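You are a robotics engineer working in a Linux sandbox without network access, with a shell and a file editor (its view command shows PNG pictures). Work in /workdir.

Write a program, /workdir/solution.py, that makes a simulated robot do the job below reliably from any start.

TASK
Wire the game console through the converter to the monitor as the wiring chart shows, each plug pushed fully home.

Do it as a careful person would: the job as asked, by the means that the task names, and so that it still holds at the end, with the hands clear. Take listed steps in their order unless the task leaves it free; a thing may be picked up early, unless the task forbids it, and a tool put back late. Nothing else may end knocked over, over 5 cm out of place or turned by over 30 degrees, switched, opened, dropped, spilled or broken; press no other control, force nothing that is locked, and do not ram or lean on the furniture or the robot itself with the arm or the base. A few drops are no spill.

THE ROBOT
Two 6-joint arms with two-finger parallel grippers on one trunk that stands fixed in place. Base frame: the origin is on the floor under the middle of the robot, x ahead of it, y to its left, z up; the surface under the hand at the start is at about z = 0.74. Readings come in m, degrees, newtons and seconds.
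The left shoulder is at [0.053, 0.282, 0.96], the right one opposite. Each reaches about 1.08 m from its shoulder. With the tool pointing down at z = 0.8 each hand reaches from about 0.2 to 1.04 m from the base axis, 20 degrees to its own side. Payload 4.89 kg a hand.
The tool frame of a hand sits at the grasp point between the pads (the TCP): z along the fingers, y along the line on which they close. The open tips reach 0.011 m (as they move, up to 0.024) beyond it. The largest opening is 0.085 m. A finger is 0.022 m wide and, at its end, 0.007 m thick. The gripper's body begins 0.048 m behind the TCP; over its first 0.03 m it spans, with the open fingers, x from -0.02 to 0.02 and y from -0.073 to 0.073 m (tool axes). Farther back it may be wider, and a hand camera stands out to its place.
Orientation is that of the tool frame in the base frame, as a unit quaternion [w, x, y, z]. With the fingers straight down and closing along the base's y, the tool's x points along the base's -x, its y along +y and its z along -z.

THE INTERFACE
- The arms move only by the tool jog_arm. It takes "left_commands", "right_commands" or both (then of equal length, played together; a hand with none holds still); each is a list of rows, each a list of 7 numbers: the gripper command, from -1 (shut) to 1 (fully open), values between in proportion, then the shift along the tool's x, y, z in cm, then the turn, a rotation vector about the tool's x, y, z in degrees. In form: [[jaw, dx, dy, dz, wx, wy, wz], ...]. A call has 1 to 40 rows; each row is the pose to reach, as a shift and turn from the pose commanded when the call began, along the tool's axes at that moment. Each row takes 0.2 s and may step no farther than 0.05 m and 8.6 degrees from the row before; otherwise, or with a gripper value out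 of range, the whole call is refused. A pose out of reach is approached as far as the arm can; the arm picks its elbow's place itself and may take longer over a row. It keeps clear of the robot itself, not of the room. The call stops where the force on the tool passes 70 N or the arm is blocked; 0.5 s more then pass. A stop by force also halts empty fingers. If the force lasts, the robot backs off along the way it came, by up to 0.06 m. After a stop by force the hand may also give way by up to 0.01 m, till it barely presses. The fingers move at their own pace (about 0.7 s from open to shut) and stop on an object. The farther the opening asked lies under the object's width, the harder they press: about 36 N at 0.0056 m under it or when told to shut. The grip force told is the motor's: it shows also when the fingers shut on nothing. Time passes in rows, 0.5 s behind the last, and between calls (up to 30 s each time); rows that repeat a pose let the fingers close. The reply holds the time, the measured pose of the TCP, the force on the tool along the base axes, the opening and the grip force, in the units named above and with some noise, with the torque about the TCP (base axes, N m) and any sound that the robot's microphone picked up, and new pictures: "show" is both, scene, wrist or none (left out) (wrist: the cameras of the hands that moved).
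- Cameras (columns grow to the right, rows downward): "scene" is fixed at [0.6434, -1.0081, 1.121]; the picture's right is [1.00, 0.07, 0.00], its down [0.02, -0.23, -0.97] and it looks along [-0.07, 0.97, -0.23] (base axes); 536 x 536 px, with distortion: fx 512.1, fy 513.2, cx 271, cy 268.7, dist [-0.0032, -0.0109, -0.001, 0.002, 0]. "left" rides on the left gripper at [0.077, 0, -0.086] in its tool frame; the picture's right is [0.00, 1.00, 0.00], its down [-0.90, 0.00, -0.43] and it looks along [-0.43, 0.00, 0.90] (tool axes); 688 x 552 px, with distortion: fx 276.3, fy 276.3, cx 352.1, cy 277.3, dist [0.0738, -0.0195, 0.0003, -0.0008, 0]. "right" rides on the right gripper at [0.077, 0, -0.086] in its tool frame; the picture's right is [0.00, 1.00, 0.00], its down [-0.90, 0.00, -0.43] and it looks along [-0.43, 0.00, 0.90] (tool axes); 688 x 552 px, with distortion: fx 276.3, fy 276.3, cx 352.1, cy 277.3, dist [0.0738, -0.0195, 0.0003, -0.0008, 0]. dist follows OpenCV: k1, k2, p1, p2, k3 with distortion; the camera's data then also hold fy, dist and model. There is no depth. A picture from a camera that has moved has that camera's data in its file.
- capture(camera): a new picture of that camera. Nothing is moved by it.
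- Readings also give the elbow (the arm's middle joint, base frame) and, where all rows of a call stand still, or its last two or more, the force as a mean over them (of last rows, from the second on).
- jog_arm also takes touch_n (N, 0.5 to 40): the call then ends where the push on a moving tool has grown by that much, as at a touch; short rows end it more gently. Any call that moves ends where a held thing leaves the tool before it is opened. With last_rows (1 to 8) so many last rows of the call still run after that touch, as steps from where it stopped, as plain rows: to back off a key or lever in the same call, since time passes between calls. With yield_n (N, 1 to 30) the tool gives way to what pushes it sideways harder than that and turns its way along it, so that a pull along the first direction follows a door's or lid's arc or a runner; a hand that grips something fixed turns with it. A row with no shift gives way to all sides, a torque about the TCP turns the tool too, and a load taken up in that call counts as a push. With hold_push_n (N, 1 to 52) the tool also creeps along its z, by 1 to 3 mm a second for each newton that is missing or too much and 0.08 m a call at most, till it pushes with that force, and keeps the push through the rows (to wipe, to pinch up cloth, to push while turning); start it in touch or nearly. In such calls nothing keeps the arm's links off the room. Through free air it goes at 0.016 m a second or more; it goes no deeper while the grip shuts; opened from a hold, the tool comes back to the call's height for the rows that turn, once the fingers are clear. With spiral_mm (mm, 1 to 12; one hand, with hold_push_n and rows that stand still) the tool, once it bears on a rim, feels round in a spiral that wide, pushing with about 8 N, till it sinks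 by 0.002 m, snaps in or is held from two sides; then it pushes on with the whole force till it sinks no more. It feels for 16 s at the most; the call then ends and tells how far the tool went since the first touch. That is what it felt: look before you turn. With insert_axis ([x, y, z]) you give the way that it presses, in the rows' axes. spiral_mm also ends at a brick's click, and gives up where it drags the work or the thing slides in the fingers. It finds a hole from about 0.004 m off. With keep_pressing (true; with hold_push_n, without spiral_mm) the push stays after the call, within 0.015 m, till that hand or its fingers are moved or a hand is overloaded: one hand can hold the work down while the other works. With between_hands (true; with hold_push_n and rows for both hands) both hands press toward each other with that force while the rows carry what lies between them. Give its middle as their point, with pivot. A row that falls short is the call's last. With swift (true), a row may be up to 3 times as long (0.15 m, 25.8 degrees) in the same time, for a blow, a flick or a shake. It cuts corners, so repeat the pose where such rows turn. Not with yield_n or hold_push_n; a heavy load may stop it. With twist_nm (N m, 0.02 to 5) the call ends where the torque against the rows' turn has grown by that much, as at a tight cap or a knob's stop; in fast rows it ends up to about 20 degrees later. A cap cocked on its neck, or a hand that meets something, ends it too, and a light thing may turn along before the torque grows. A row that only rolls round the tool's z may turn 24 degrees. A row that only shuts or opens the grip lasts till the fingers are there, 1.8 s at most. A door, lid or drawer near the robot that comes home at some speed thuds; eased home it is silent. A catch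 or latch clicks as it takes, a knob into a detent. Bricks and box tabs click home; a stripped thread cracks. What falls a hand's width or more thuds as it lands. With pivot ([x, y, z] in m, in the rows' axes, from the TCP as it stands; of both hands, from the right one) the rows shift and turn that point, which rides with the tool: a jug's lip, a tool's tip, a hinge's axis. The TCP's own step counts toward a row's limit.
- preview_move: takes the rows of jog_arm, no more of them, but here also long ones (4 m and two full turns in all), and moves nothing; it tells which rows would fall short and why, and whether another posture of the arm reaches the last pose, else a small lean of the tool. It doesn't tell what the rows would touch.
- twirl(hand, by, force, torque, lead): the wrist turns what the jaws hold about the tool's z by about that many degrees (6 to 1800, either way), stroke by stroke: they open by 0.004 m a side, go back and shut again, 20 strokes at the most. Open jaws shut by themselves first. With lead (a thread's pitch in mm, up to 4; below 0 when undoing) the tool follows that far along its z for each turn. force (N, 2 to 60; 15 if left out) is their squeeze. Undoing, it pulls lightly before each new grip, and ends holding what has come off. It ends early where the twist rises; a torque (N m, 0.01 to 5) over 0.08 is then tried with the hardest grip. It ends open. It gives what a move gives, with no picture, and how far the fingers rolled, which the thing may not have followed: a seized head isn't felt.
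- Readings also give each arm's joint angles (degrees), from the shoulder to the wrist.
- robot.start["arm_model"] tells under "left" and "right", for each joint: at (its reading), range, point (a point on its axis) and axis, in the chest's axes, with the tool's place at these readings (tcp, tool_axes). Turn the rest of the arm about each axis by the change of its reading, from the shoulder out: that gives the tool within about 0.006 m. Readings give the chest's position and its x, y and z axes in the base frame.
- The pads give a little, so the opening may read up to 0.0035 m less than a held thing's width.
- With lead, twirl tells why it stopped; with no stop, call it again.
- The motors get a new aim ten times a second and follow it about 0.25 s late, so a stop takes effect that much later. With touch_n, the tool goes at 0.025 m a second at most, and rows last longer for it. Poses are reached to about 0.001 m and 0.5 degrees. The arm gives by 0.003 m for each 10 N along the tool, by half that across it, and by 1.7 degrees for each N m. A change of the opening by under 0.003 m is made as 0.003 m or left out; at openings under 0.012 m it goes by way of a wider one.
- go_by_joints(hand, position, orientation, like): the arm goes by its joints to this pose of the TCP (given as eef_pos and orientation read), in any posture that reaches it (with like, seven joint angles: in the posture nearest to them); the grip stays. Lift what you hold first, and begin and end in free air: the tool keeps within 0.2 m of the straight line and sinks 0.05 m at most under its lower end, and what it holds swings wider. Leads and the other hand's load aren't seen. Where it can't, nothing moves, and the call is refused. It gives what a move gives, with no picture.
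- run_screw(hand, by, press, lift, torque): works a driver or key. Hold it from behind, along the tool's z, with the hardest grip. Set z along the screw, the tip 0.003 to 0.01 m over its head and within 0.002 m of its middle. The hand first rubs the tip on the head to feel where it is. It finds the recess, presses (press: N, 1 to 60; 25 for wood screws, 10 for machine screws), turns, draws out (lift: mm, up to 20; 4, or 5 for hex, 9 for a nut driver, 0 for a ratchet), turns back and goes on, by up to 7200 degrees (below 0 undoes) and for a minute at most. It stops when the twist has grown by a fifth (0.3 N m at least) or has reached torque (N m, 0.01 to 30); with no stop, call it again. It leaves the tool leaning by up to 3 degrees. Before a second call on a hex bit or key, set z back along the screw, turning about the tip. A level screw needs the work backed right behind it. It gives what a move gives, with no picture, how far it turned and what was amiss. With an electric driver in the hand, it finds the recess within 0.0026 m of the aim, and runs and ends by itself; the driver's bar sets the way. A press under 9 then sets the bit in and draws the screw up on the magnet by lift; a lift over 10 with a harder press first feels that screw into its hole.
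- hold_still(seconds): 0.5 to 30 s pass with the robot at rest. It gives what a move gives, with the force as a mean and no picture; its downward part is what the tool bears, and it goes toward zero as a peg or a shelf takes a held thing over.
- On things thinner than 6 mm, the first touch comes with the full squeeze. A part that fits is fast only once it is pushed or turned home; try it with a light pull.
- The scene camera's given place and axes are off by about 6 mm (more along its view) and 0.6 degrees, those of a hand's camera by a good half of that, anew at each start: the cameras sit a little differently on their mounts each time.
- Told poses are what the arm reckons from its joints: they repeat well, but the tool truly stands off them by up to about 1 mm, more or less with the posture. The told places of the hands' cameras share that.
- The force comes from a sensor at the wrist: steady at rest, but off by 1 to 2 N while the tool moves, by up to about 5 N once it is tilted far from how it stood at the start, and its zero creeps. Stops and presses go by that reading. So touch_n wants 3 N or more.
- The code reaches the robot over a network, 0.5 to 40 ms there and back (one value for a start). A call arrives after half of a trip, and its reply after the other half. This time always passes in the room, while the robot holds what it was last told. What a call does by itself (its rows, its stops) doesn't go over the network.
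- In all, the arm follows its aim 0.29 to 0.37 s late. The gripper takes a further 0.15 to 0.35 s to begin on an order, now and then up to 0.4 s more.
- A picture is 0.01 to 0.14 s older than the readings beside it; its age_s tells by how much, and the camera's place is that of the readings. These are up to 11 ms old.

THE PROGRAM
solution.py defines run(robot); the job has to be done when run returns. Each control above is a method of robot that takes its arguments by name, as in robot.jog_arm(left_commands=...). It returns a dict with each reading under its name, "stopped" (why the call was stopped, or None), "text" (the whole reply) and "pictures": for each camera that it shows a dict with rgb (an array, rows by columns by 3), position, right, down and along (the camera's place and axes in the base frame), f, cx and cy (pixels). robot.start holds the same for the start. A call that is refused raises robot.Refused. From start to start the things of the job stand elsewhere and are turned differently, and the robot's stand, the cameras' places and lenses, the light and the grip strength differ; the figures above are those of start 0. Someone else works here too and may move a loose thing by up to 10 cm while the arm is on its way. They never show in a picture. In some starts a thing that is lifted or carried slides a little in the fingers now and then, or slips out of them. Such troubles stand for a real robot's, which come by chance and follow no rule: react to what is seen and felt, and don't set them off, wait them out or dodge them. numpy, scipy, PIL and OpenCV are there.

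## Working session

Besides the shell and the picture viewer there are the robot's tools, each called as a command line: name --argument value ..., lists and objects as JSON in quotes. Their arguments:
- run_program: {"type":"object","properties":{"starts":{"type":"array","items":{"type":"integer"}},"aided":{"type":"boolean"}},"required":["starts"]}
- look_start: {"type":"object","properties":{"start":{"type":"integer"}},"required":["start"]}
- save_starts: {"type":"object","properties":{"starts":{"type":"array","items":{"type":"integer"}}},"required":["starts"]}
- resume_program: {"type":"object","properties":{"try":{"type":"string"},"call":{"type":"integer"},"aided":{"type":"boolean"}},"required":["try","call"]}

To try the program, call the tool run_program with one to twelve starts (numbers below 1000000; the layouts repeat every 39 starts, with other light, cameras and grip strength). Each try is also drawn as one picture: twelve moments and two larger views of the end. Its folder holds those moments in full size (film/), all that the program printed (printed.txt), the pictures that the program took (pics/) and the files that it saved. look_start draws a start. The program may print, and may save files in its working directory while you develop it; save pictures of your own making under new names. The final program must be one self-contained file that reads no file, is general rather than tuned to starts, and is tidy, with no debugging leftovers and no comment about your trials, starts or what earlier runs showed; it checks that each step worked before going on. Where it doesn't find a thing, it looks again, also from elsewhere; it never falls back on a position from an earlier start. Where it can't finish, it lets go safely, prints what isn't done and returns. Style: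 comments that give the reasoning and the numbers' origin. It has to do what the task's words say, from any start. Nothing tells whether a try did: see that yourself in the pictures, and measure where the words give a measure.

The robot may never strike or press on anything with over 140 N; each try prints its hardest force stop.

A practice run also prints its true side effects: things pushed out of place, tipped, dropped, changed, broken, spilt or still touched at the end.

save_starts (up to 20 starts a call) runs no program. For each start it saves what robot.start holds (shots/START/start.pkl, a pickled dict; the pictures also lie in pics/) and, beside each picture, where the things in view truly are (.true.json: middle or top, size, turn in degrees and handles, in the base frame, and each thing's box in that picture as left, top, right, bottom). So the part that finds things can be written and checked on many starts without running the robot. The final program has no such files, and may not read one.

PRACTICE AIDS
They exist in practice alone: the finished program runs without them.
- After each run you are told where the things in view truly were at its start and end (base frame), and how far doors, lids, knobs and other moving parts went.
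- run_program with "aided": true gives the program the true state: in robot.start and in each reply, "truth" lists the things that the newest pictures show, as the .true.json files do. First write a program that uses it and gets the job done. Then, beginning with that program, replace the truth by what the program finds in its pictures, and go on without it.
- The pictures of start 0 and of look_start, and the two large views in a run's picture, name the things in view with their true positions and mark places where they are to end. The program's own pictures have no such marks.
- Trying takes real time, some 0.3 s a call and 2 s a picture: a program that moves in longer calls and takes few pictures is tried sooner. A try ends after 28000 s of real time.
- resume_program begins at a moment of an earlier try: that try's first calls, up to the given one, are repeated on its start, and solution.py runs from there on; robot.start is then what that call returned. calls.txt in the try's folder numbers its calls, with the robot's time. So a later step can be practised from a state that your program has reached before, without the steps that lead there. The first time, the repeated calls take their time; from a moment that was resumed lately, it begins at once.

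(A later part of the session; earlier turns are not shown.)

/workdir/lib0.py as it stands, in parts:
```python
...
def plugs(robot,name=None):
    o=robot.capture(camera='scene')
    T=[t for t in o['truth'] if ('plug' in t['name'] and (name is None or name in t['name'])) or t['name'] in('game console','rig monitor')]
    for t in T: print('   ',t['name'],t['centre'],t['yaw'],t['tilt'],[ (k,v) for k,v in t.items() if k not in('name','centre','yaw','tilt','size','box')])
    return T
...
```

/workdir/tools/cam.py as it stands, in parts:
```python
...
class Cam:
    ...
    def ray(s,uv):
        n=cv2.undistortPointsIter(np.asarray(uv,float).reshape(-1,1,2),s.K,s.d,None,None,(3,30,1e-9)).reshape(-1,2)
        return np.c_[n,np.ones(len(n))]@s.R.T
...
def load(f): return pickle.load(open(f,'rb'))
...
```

View /workdir/view/a.png

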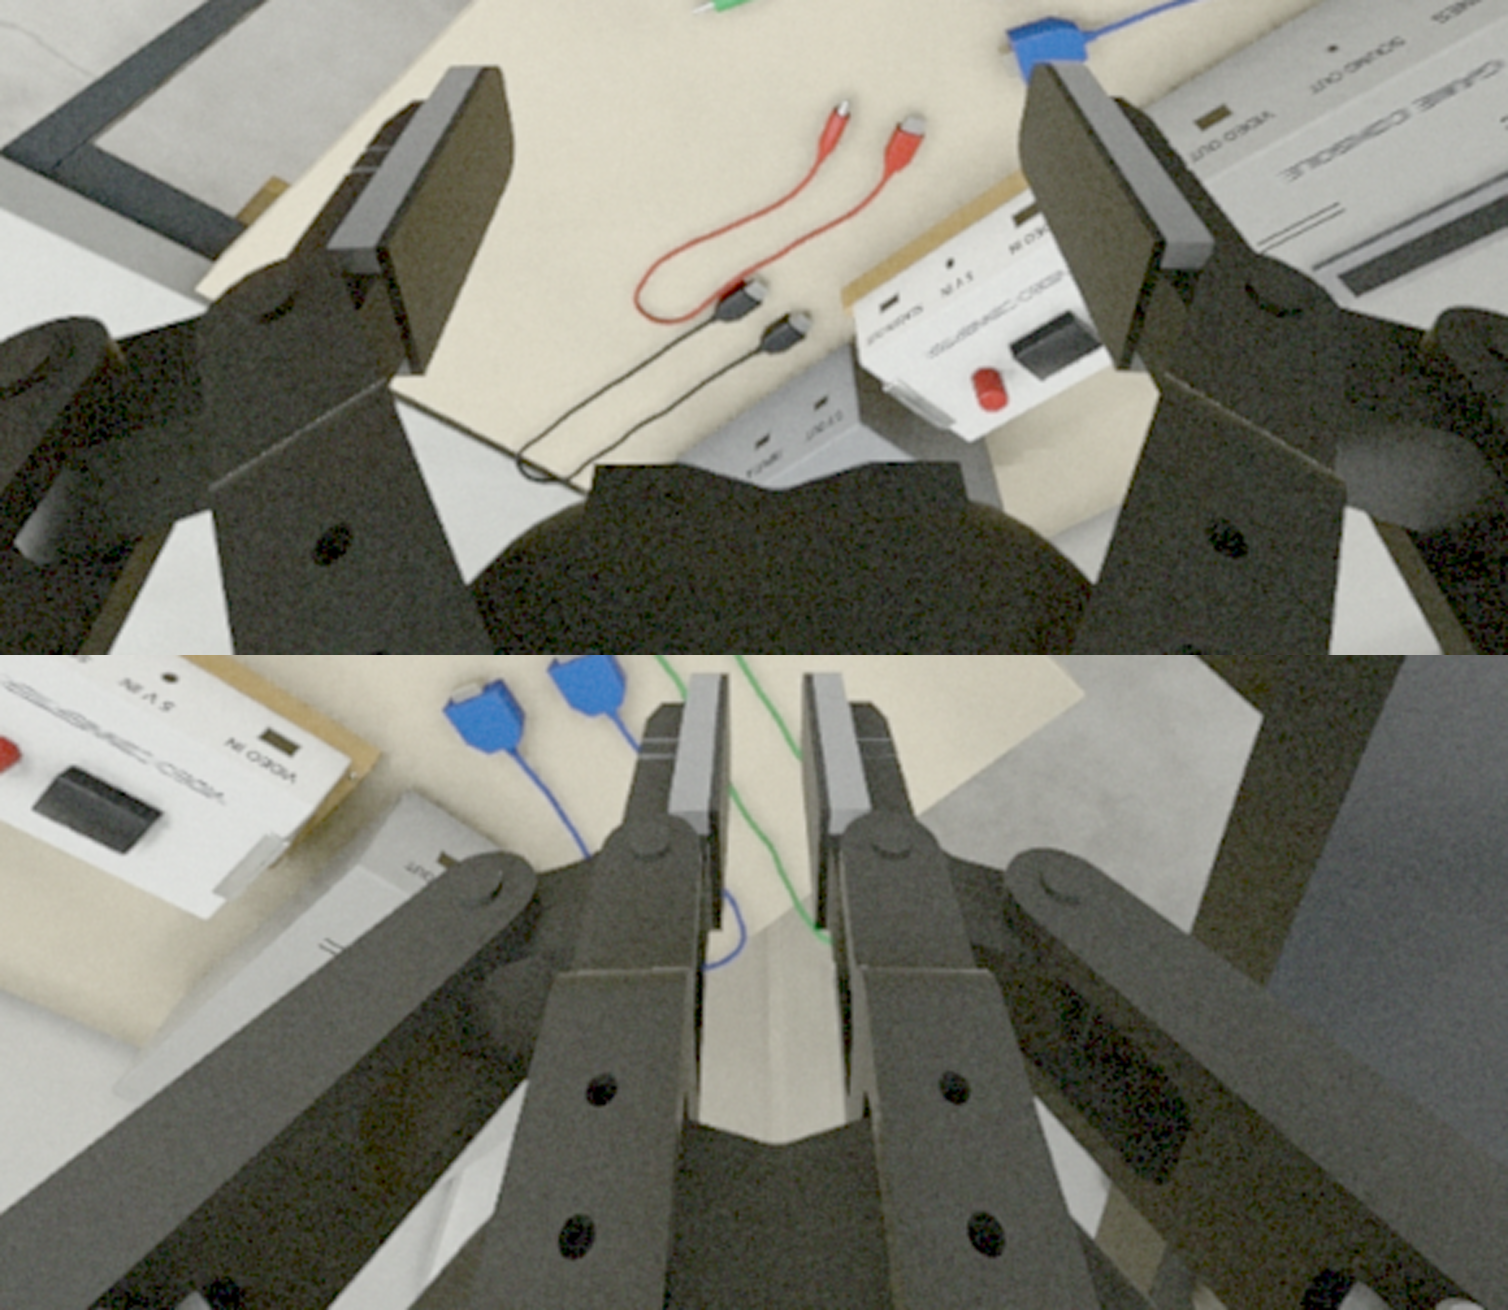

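```bash
cd /workdir
cat > tools/calib0.py <<'E'
import sys; sys.path.insert(0,'tools')
from cam import *
from scipy.spatial.transform import Rotation as Rot
from scipy.optimize import least_squares
from scipy.ndimage import map_coordinates
import os
def q2R(q): return Rot.from_quat([q[1],q[2],q[3],q[0]]).as_matrix()
P=[];Rs=[];S={}
for s in range(39):
    d=load(f'shots/{s}/start.pkl'); S[s]=d
    for n in ('left','right'):
        c=Cam(d['pictures'][n]); R=q2R(d[n+'_orientation']); P.append(R.T@(c.p-d[n+'_eef_pos'])); Rs.append(R.T@c.R)
print(np.mean(P,0),np.std(P,0)); print(np.mean(Rs,0))
print(set((S[s]['pictures'][n]['cx'],S[s]['pictures'][n]['cy'],tuple(S[s]['pictures'][n]['dist'])) for s in S for n in('left','right')))
a=np.arctan2(-np.mean(Rs,0)[0,2],np.mean(Rs,0)[2,2]); print(np.degrees(a))
c=Cam(load('runs/004_start1/own0.pkl')['pic']); c.p=np.mean(P,0); c.R=np.mean(Rs,0)
def bp(u,v,ax,val):
    d=c.ray([u/2.6+60-.3,v/2.6+300-.3])[0]; t=(val-c.p[ax])/d[ax]; return np.round((c.p+t*d)*1000,1)
for nm,u,v,u2,v2,ax,val in [('tip outer',449,66,1085,63,0,.011),('tip inner',499,66,1036,63,0,.011),('tip far',513,160,1019,158,0,-.011),('pad far top',424,372,1126,368,0,-.011),('knuckle a',391,392,1160,392,0,.0175),('knuckle b',468,583,1095,583,0,.0175),('knuckle out a',212,512,1346,510,0,.0175),('knuckle out b',235,655,1332,655,0,.0175),('palm a',596,464,959,463,2,-.050),('palm b',690,464,868,463,2,-.050),('palm c',778,490,778,490,2,-.050),('palm side',585,502,969,500,2,-.055),('back a',410,103,1125,100,0,.011),('back b',340,165,1200,165,0,.011),('pad near top',328,247,1213,245,0,.011)]:
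    print(nm,bp(u,v,ax,val),bp(u2,v2,ax,val))
E
python3 tools/calib0.py
```

```text
[ 7.67950103e-02  8.41489068e-05 -8.62218599e-02] [0.00055478 0.00050519 0.000174  ]
[[-3.05069288e-04 -9.02711103e-01 -4.30245134e-01]
 [ 9.99999117e-01 -3.22369221e-04 -3.30426592e-05]
 [-1.08747020e-04 -4.30245124e-01  9.02711200e-01]]
{(352.1, 277.3, (np.float64(0.0738), np.float64(-0.0195), np.float64(0.0003), np.float64(-0.0008), np.float64(0.0)))}
25.483139984407508
tip outer [ 11.  -48.    7.3] [11.  50.6  8. ]
tip inner [ 11.  -40.4   7.1] [11.  43.1  7.9]
tip far [-11.  -42.4  10.8] [-11.   44.7  11.2]
pad far top [-11.  -41.6 -25.9] [-11.   45.7 -25.4]
knuckle a [ 17.5 -30.  -47.1] [ 17.5  32.7 -47.1]
knuckle b [ 17.5 -19.1 -59.6] [ 17.5  22.1 -59.6]
knuckle out a [ 17.5 -38.5 -55.1] [ 17.5  41.5 -55. ]
knuckle out b [ 17.5 -31.9 -62.8] [ 17.5  35.  -62.8]
palm a [ 12.6 -13.2 -50. ] [ 12.8  16.2 -50. ]
palm b [ 12.5  -5.6 -50. ] [ 12.6   8.9 -50. ]
palm c [  9.    1.6 -50. ] [  9.    1.6 -50. ]
palm side [ 17.2 -12.5 -55. ] [ 17.4  15.1 -55. ]
back a [ 11.  -49.9  -1.7] [11.  52.5 -1. ]
back b [ 11.  -53.2 -13.9] [ 11.   55.8 -13.9]
pad near top [ 11.  -47.7 -26.6] [ 11.   50.3 -26.4]
```

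```bash
cd /workdir; ls -la; cat lib0.py; cat tools/cam.py; cat tools/pk.py
```

```text
total 48
drwxr-xr-x  8 agent agent 4096 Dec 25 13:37 .
drwxr-xr-x 22 root  root  4096 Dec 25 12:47 ..
-rw-r--r--  1 agent agent 1152 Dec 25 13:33 body.py
-rw-r--r--  1 agent agent 2944 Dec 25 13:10 lib0.py
drwxr-xr-x  2 agent agent 4096 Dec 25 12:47 pics
drwxr-xr-x 18 agent agent 4096 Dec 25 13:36 runs
drwxr-xr-x 41 agent agent 4096 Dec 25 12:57 shots
-rw-r--r--  1 agent agent 4096 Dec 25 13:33 solution.py
drwxr-xr-x  3 agent agent 4096 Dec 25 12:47 start0
drwxr-xr-x  2 agent agent 4096 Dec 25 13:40 tools
drwxr-xr-x  2 agent agent 4096 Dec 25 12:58 view
import numpy as np, cv2, pickle, json
from scipy.spatial.transform import Rotation as Rot
def unit(v): v=np.asarray(v,float); return v/np.linalg.norm(v)
def quat2R(q): return Rot.from_quat([q[1],q[2],q[3],q[0]]).as_matrix()
def toolR(head,lean=0.0):
    """head: deg, direction of -x tool; lean: fingers point forward by that"""
    R0=np.diag([-1.,1,-1])
    return Rot.from_euler('z',head,degrees=True).as_matrix()@Rot.from_euler('y',-lean,degrees=True).as_matrix()@R0
class Arm:
    def __init__(s,robot,name):
        s.r=robot; s.n=name; s.jaw=1.0; s.upd(robot.start); s.cp=s.p.copy(); s.cR=s.R.copy()
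    def upd(s,o):
        s.o=o; s.p=np.array(o[s.n+'_eef_pos']); s.R=quat2R(o[s.n+'_orientation']); s.F=s.R.T@np.array(o[s.n+'_force'])
    def jog(s,rows,**k):
        o=s.r.jog_arm(**{s.n+'_commands':[[float(a) for a in r] for r in rows]},**k); s.upd(o)
        d=s.cR@np.array(rows[-1][1:4])/100
        if o['stopped'] and np.linalg.norm(d)>0:
            s.cp=s.cp+d*((s.p-s.cp)@d)/(d@d)
        else:
            s.cp=s.cp+d; s.cR=s.cR@Rot.from_rotvec(rows[-1][4:7],degrees=True).as_matrix()
        return o
    def rows(s,p,R,step=0.04,ang=8,jaw=None,n=None):
        if jaw is not None: s.jaw=jaw
        d=s.cR.T@(np.array(p)-s.cp); w=Rot.from_matrix(s.cR.T@R).as_rotvec(degrees=True)
        n=n or max(1,int(np.ceil(max(np.linalg.norm(d)/step,np.linalg.norm(w)/ang))))
        return [[s.jaw,*(d*100*i/n),*(w*i/n)] for i in range(1,n+1)]
    def go(s,p,R=None,step=0.04,ang=8,jaw=None,quiet=False,**k):
        R=s.cR if R is None else R
        rows=s.rows(p,R,step,ang,jaw)
        o=s.jog(rows+[rows[-1]],**k)
        if not quiet: print(s.n,'go',np.round(p,4),'err',np.round((s.p-p)*1000,1),np.round(Rot.from_matrix(R@s.R.T).as_rotvec(degrees=True),2),o['stopped'],'t',o['t'])
        return o
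    def grip(s,j):
        s.jaw=j; return s.jog([[j,0,0,0,0,0,0]])
    def snap(s,name):
        o=s.r.capture(camera=s.n); pic=o['pictures'][s.n]
        pickle.dump(dict(pic=pic,p=s.p,R=s.R,w=s.o[s.n+'_grip_width'],truth=o.get('truth')),open(name+'.pkl','wb'))
        return pic
Z=np.array([0,0,1.])
def hv(h): return np.array([np.cos(np.radians(h)),np.sin(np.radians(h)),0])
def jawof(w): return float(np.clip(w/0.0425-1,-1,1))
def plugs(robot,name=None):
    o=robot.capture(camera='scene')
    T=[t for t in o['truth'] if ('plug' in t['name'] and (name is None or name in t['name'])) or t['name'] in('game console','rig monitor')]
    for t in T: print('   ',t['name'],t['centre'],t['yaw'],t['tilt'],[ (k,v) for k,v in t.items() if k not in('name','centre','yaw','tilt','size','box')])
    return T
def rep(A,tag=''):
    o=A.o; n=A.n
    print(tag,'t',o['t'],'p',np.round(A.p,4),'F(tool)',np.round(A.R.T@np.array(o[n+'_force']),1),'w',o[n+'_grip_width'],o[n+'_grasp_force'],o['stopped'],[ (k,v) for k,v in o.items() if not k.startswith(('left','right','chest')) and k not in('t','text','stopped','pictures','truth')])
import numpy as np,cv2,pickle
class Cam:
    def __init__(s,pic):
        s.pic=pic; s.rgb=pic['rgb']; s.p=np.array(pic['position'],float)
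        R=np.stack([pic['right'],pic['down'],pic['along']],1); U,_,V=np.linalg.svd(R); s.R=U@V
        s.K=np.array([[pic['f'],0,pic['cx']],[0,pic.get('fy',pic['f']),pic['cy']],[0,0,1]]); s.d=np.array(pic['dist'],float)
    def proj(s,P):
        P=np.asarray(P,float); Q=(P-s.p)@s.R; x=Q[...,0]/Q[...,2]; y=Q[...,1]/Q[...,2]
        k1,k2,p1,p2,k3=s.d; r=x*x+y*y; r=np.minimum(r,3.); g=1+k1*r+k2*r*r+k3*r**3
        xd=x*g+2*p1*x*y+p2*(r+2*x*x); yd=y*g+p1*(r+2*y*y)+2*p2*x*y
        return np.stack([xd*s.K[0,0]+s.K[0,2],yd*s.K[1,1]+s.K[1,2]],-1)
    def ray(s,uv):
        n=cv2.undistortPointsIter(np.asarray(uv,float).reshape(-1,1,2),s.K,s.d,None,None,(3,30,1e-9)).reshape(-1,2)
        return np.c_[n,np.ones(len(n))]@s.R.T
    def plane(s,o,a,b,A,B,res):
        """rectify: o + a*A + b*B; A cols, B rows"""
        aa=np.arange(A[0],A[1],res); bb=np.arange(B[0],B[1],res)
        P=np.array(o)+aa[None,:,None]*np.array(a)+bb[:,None,None]*np.array(b)
        uv=s.proj(P).astype(np.float32)
        return cv2.remap(s.rgb,uv[...,0],uv[...,1],cv2.INTER_CUBIC)
def grid(im,A,B,res,step=0.01,lab=2,col=(255,255,0)):
    im=np.ascontiguousarray(im); o=im.copy()
    for k in range(int(np.ceil(A[0]/step)),int(A[1]/step)+1):
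        x=int(round((k*step-A[0])/res)); cv2.line(o,(x,0),(x,im.shape[0]),col,1)
    for k in range(int(np.ceil(B[0]/step)),int(B[1]/step)+1):
        y=int(round((k*step-B[0])/res)); cv2.line(o,(0,y),(im.shape[1],y),col,1)
    im=cv2.addWeighted(im,.75,o,.25,0)
    for k in range(int(np.ceil(A[0]/step)),int(A[1]/step)+1):
        if k%lab==0: cv2.putText(im,str(int(round(k*step*1000))),(int((k*step-A[0])/res)-8,10),0,.35,(255,0,255),1)
    for k in range(int(np.ceil(B[0]/step)),int(B[1]/step)+1):
        if k%lab==0: cv2.putText(im,str(int(round(k*step*1000))),(0,int((k*step-B[0])/res)+4),0,.35,(255,0,255),1)
    return im
def load(f): return pickle.load(open(f,'rb'))
def save(f,im): cv2.imwrite(f,im[...,::-1])
import sys,pickle,cv2,numpy as np
out=sys.argv[1]; cols=int(sys.argv[2]); fs=sys.argv[3:]
ims=[]
for f in fs:
    d=pickle.load(open(f,'rb')); im=d['pic']['rgb'][...,::-1].copy()
    cv2.putText(im,f.split('/')[-1][:-4],(5,25),0,0.7,(0,0,255),2); ims.append(im)
while len(ims)%cols: ims.append(ims[0]*0)
cv2.imwrite(out,np.vstack([np.hstack(ims[i:i+cols]) for i in range(0,len(ims),cols)]))
```

```bash
cd /workdir; cat body.py; cat tools/calib0.py; ls runs; ls runs/007_start3; cat shots/3/pics/000_right.true.json | head -100
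```

```text
def run(robot):
    L=Arm(robot,'left'); Rr=Arm(robot,'right')
    T=robot.start['truth']
    pl=np.array([t['centre'] for t in T if 'plug' in t['name']])
    g=[t for t in T if t['name']=='game console']
    if g: h=g[0]['yaw']+90; c=np.array(g[0]['centre'])*[1,1,0]-hv(h)*0.125
    else: h=0; c=np.array([0.66,0.25,0])
    u=hv(h); r=hv(h-90); mid=c+r*0.22
    m=(L.cp+Rr.cp)/2*[1,1,0]
    Rr.go(Rr.cp+np.array([-0.08,-0.2,0]),quiet=True)
    L.go(m+np.array([-0.08,0,1.0]),toolR(20),quiet=True); L.snap('L_over')
    L.go(mid-u*0.14-r*0.12+Z*0.9,toolR(h),quiet=True); L.snap('L_a')
    L.go(c-u*0.05+Z*0.87,toolR(h),quiet=True); L.snap('L_con')
    L.go(mid-u*0.12-r*0.1+Z*0.87,toolR(h-60),quiet=True); L.snap('L_turn')
    L.go(mid-u*0.2-r*0.05+Z*0.87,toolR(h),jaw=-1,quiet=True); L.snap('L_shut')
    L.go(np.array([0.35,0.4,1.05]),toolR(0),quiet=True)
    Rr.go(mid-u*0.14+r*0.12+Z*0.9,toolR(h),quiet=True); Rr.snap('R_a')
    Rr.go(mid-u*0.06+Z*0.87,toolR(h),quiet=True); Rr.snap('R_conv')
    Rr.go(mid-u*0.12+r*0.18+Z*0.87,toolR(h-45),quiet=True); Rr.snap('R_turn')
    Rr.go(mid-u*0.2+Z*0.87,toolR(h,15),jaw=-1,quiet=True); Rr.snap('R_shut')
import sys; sys.path.insert(0,'tools')
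from cam import *
from scipy.spatial.transform import Rotation as Rot
from scipy.optimize import least_squares
from scipy.ndimage import map_coordinates
import os
def q2R(q): return Rot.from_quat([q[1],q[2],q[3],q[0]]).as_matrix()
P=[];Rs=[];S={}
for s in range(39):
    d=load(f'shots/{s}/start.pkl'); S[s]=d
    for n in ('left','right'):
        c=Cam(d['pictures'][n]); R=q2R(d[n+'_orientation']); P.append(R.T@(c.p-d[n+'_eef_pos'])); Rs.append(R.T@c.R)
print(np.mean(P,0),np.std(P,0)); print(np.mean(Rs,0))
print(set((S[s]['pictures'][n]['cx'],S[s]['pictures'][n]['cy'],tuple(S[s]['pictures'][n]['dist'])) for s in S for n in('left','right')))
a=np.arctan2(-np.mean(Rs,0)[0,2],np.mean(Rs,0)[2,2]); print(np.degrees(a))
c=Cam(load('runs/004_start1/own0.pkl')['pic']); c.p=np.mean(P,0); c.R=np.mean(Rs,0)
def bp(u,v,ax,val):
    d=c.ray([u/2.6+60-.3,v/2.6+300-.3])[0]; t=(val-c.p[ax])/d[ax]; return np.round((c.p+t*d)*1000,1)
for nm,u,v,u2,v2,ax,val in [('tip outer',449,66,1085,63,0,.011),('tip inner',499,66,1036,63,0,.011),('tip far',513,160,1019,158,0,-.011),('pad far top',424,372,1126,368,0,-.011),('knuckle a',391,392,1160,392,0,.0175),('knuckle b',468,583,1095,583,0,.0175),('knuckle out a',212,512,1346,510,0,.0175),('knuckle out b',235,655,1332,655,0,.0175),('palm a',596,464,959,463,2,-.050),('palm b',690,464,868,463,2,-.050),('palm c',778,490,778,490,2,-.050),('palm side',585,502,969,500,2,-.055),('back a',410,103,1125,100,0,.011),('back b',340,165,1200,165,0,.011),('pad near top',328,247,1213,245,0,.011)]:
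    print(nm,bp(u,v,ax,val),bp(u2,v2,ax,val))
003_start0
004_start1
005_start0
006_start0
007_start1
007_start10
007_start11
007_start12
007_start2
007_start3
007_start4
007_start5
007_start6
007_start7
007_start8
007_start9
L_a.pkl
L_con.pkl
L_over.pkl
L_shut.pkl
L_turn.pkl
R_a.pkl
R_conv.pkl
R_shut.pkl
R_turn.pkl
calls.txt
film
film.png
pics
printed.txt
solution.py
{"time_s": 0.0, "things": [{"name": "video lead", "centre": [0.387, 0.224, 0.742], "corners": [[0.297, 0.251, 0.74], [0.468, 0.139, 0.747], [0.5, 0.194, 0.747], [0.316, 0.29, 0.739]], "top_z": 0.747, "box": [582, -4, 705, 169]}, {"name": "video lead plug", "centre": [0.488, 0.127, 0.747], "size": [0.034, 0.015, 0.051], "yaw": -121.0, "tilt": 90, "foot_top_z": [0.74, 0.755], "box": [543, 140, 587, 181]}, {"name": "video lead plug", "centre": [0.521, 0.182, 0.747], "size": [0.034, 0.015, 0.051], "yaw": -121.0, "tilt": 90, "foot_top_z": [0.74, 0.755], "box": [576, 167, 620, 205]}, {"name": "sound lead", "centre": [0.502, 0.036, 0.742], "corners": [[0.364, 0.151, 0.742], [0.625, -0.122, 0.746], [0.655, -0.093, 0.746], [0.391, 0.178, 0.742]], "top_z": 0.746, "box": [376, 39, 643, 273]}, {"name": "sound lead plug", "centre": [0.642, -0.139, 0.746], "size": [0.012, 0.012, 0.052], "yaw": -136.0, "tilt": 90, "foot_top_z": [0.74, 0.752], "box": [354, 254, 378, 276]}, {"name": "sound lead plug", "centre": [0.672, -0.109, 0.746], "size": [0.012, 0.012, 0.052], "yaw": -133.0, "tilt": 90, "foot_top_z": [0.74, 0.752], "box": [371, 271, 395, 293]}, {"name": "power lead", "centre": [0.694, -0.079, 0.743], "corners": [[0.597, -0.04, 0.747], [0.756, -0.138, 0.742], [0.775, -0.114, 0.742], [0.622, -0.003, 0.745]], "top_z": 0.747, "box": [363, 240, 450, 332]}, {"name": "power lead plug", "centre": [0.579, -0.028, 0.746], "size":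 [0.012, 0.012, 0.048], "yaw": 56.0, "tilt": 88, "foot_top_z": [0.74, 0.753], "box": [428, 215, 451, 242]}, {"name": "power lead plug", "centre": [0.604, 0.009, 0.745], "size": [0.017, 0.01, 0.047], "yaw": 56.0, "tilt": 90, "foot_top_z": [0.74, 0.75], "box": [449, 229, 474, 256]}, {"name": "screen lead", "centre": [0.885, -0.127, 0.742], "corners": [[0.784, -0.061, 0.745], [0.945, -0.209, 0.742], [0.972, -0.185, 0.742], [0.815, -0.029, 0.745]], "top_z": 0.745, "box": [328, 337, 422, 409]}, {"name": "screen lead plug", "centre": [0.769, -0.046, 0.745], "size": [0.021, 0.011, 0.047], "yaw": 46.0, "tilt": 90, "foot_top_z": [0.74, 0.751], "box": [404, 320, 427, 338]}, {"name": "screen lead plug", "centre": [0.799, -0.014, 0.745], "size": [0.021, 0.011, 0.047], "yaw": 46.0, "tilt": 90, "foot_top_z": [0.74, 0.751], "box": [420, 334, 443, 352]}, {"name": "game console", "centre": [0.626, 0.332, 0.774], "size": [0.2, 0.25, 0.069], "yaw": -41.0, "tilt": 0, "foot_top_z": [0.74, 0.809], "box": [568, 147, 705, 362]}]}
```

View /workdir/start0/pics/000_scene.png

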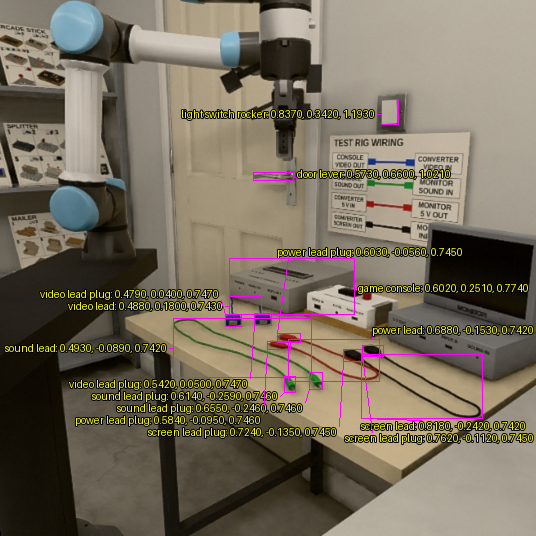

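```bash
cd /workdir; python tools/pk.py view/a.png 3 runs/007_start3/{L_over,L_a,L_con,R_a,R_conv,R_shut}.pkl; ls runs/003_start0; python tools/pk.py view/b.png 2 runs/003_start0/{a0,b1,c1,p0}.pkl
```

```text
a0.pkl
b0.pkl
b1.pkl
b2.pkl
c0.pkl
c1.pkl
c2.pkl
calls.txt
film
film.png
p0.pkl
p1.pkl
p2.pkl
p3.pkl
pics
printed.txt
solution.py
```

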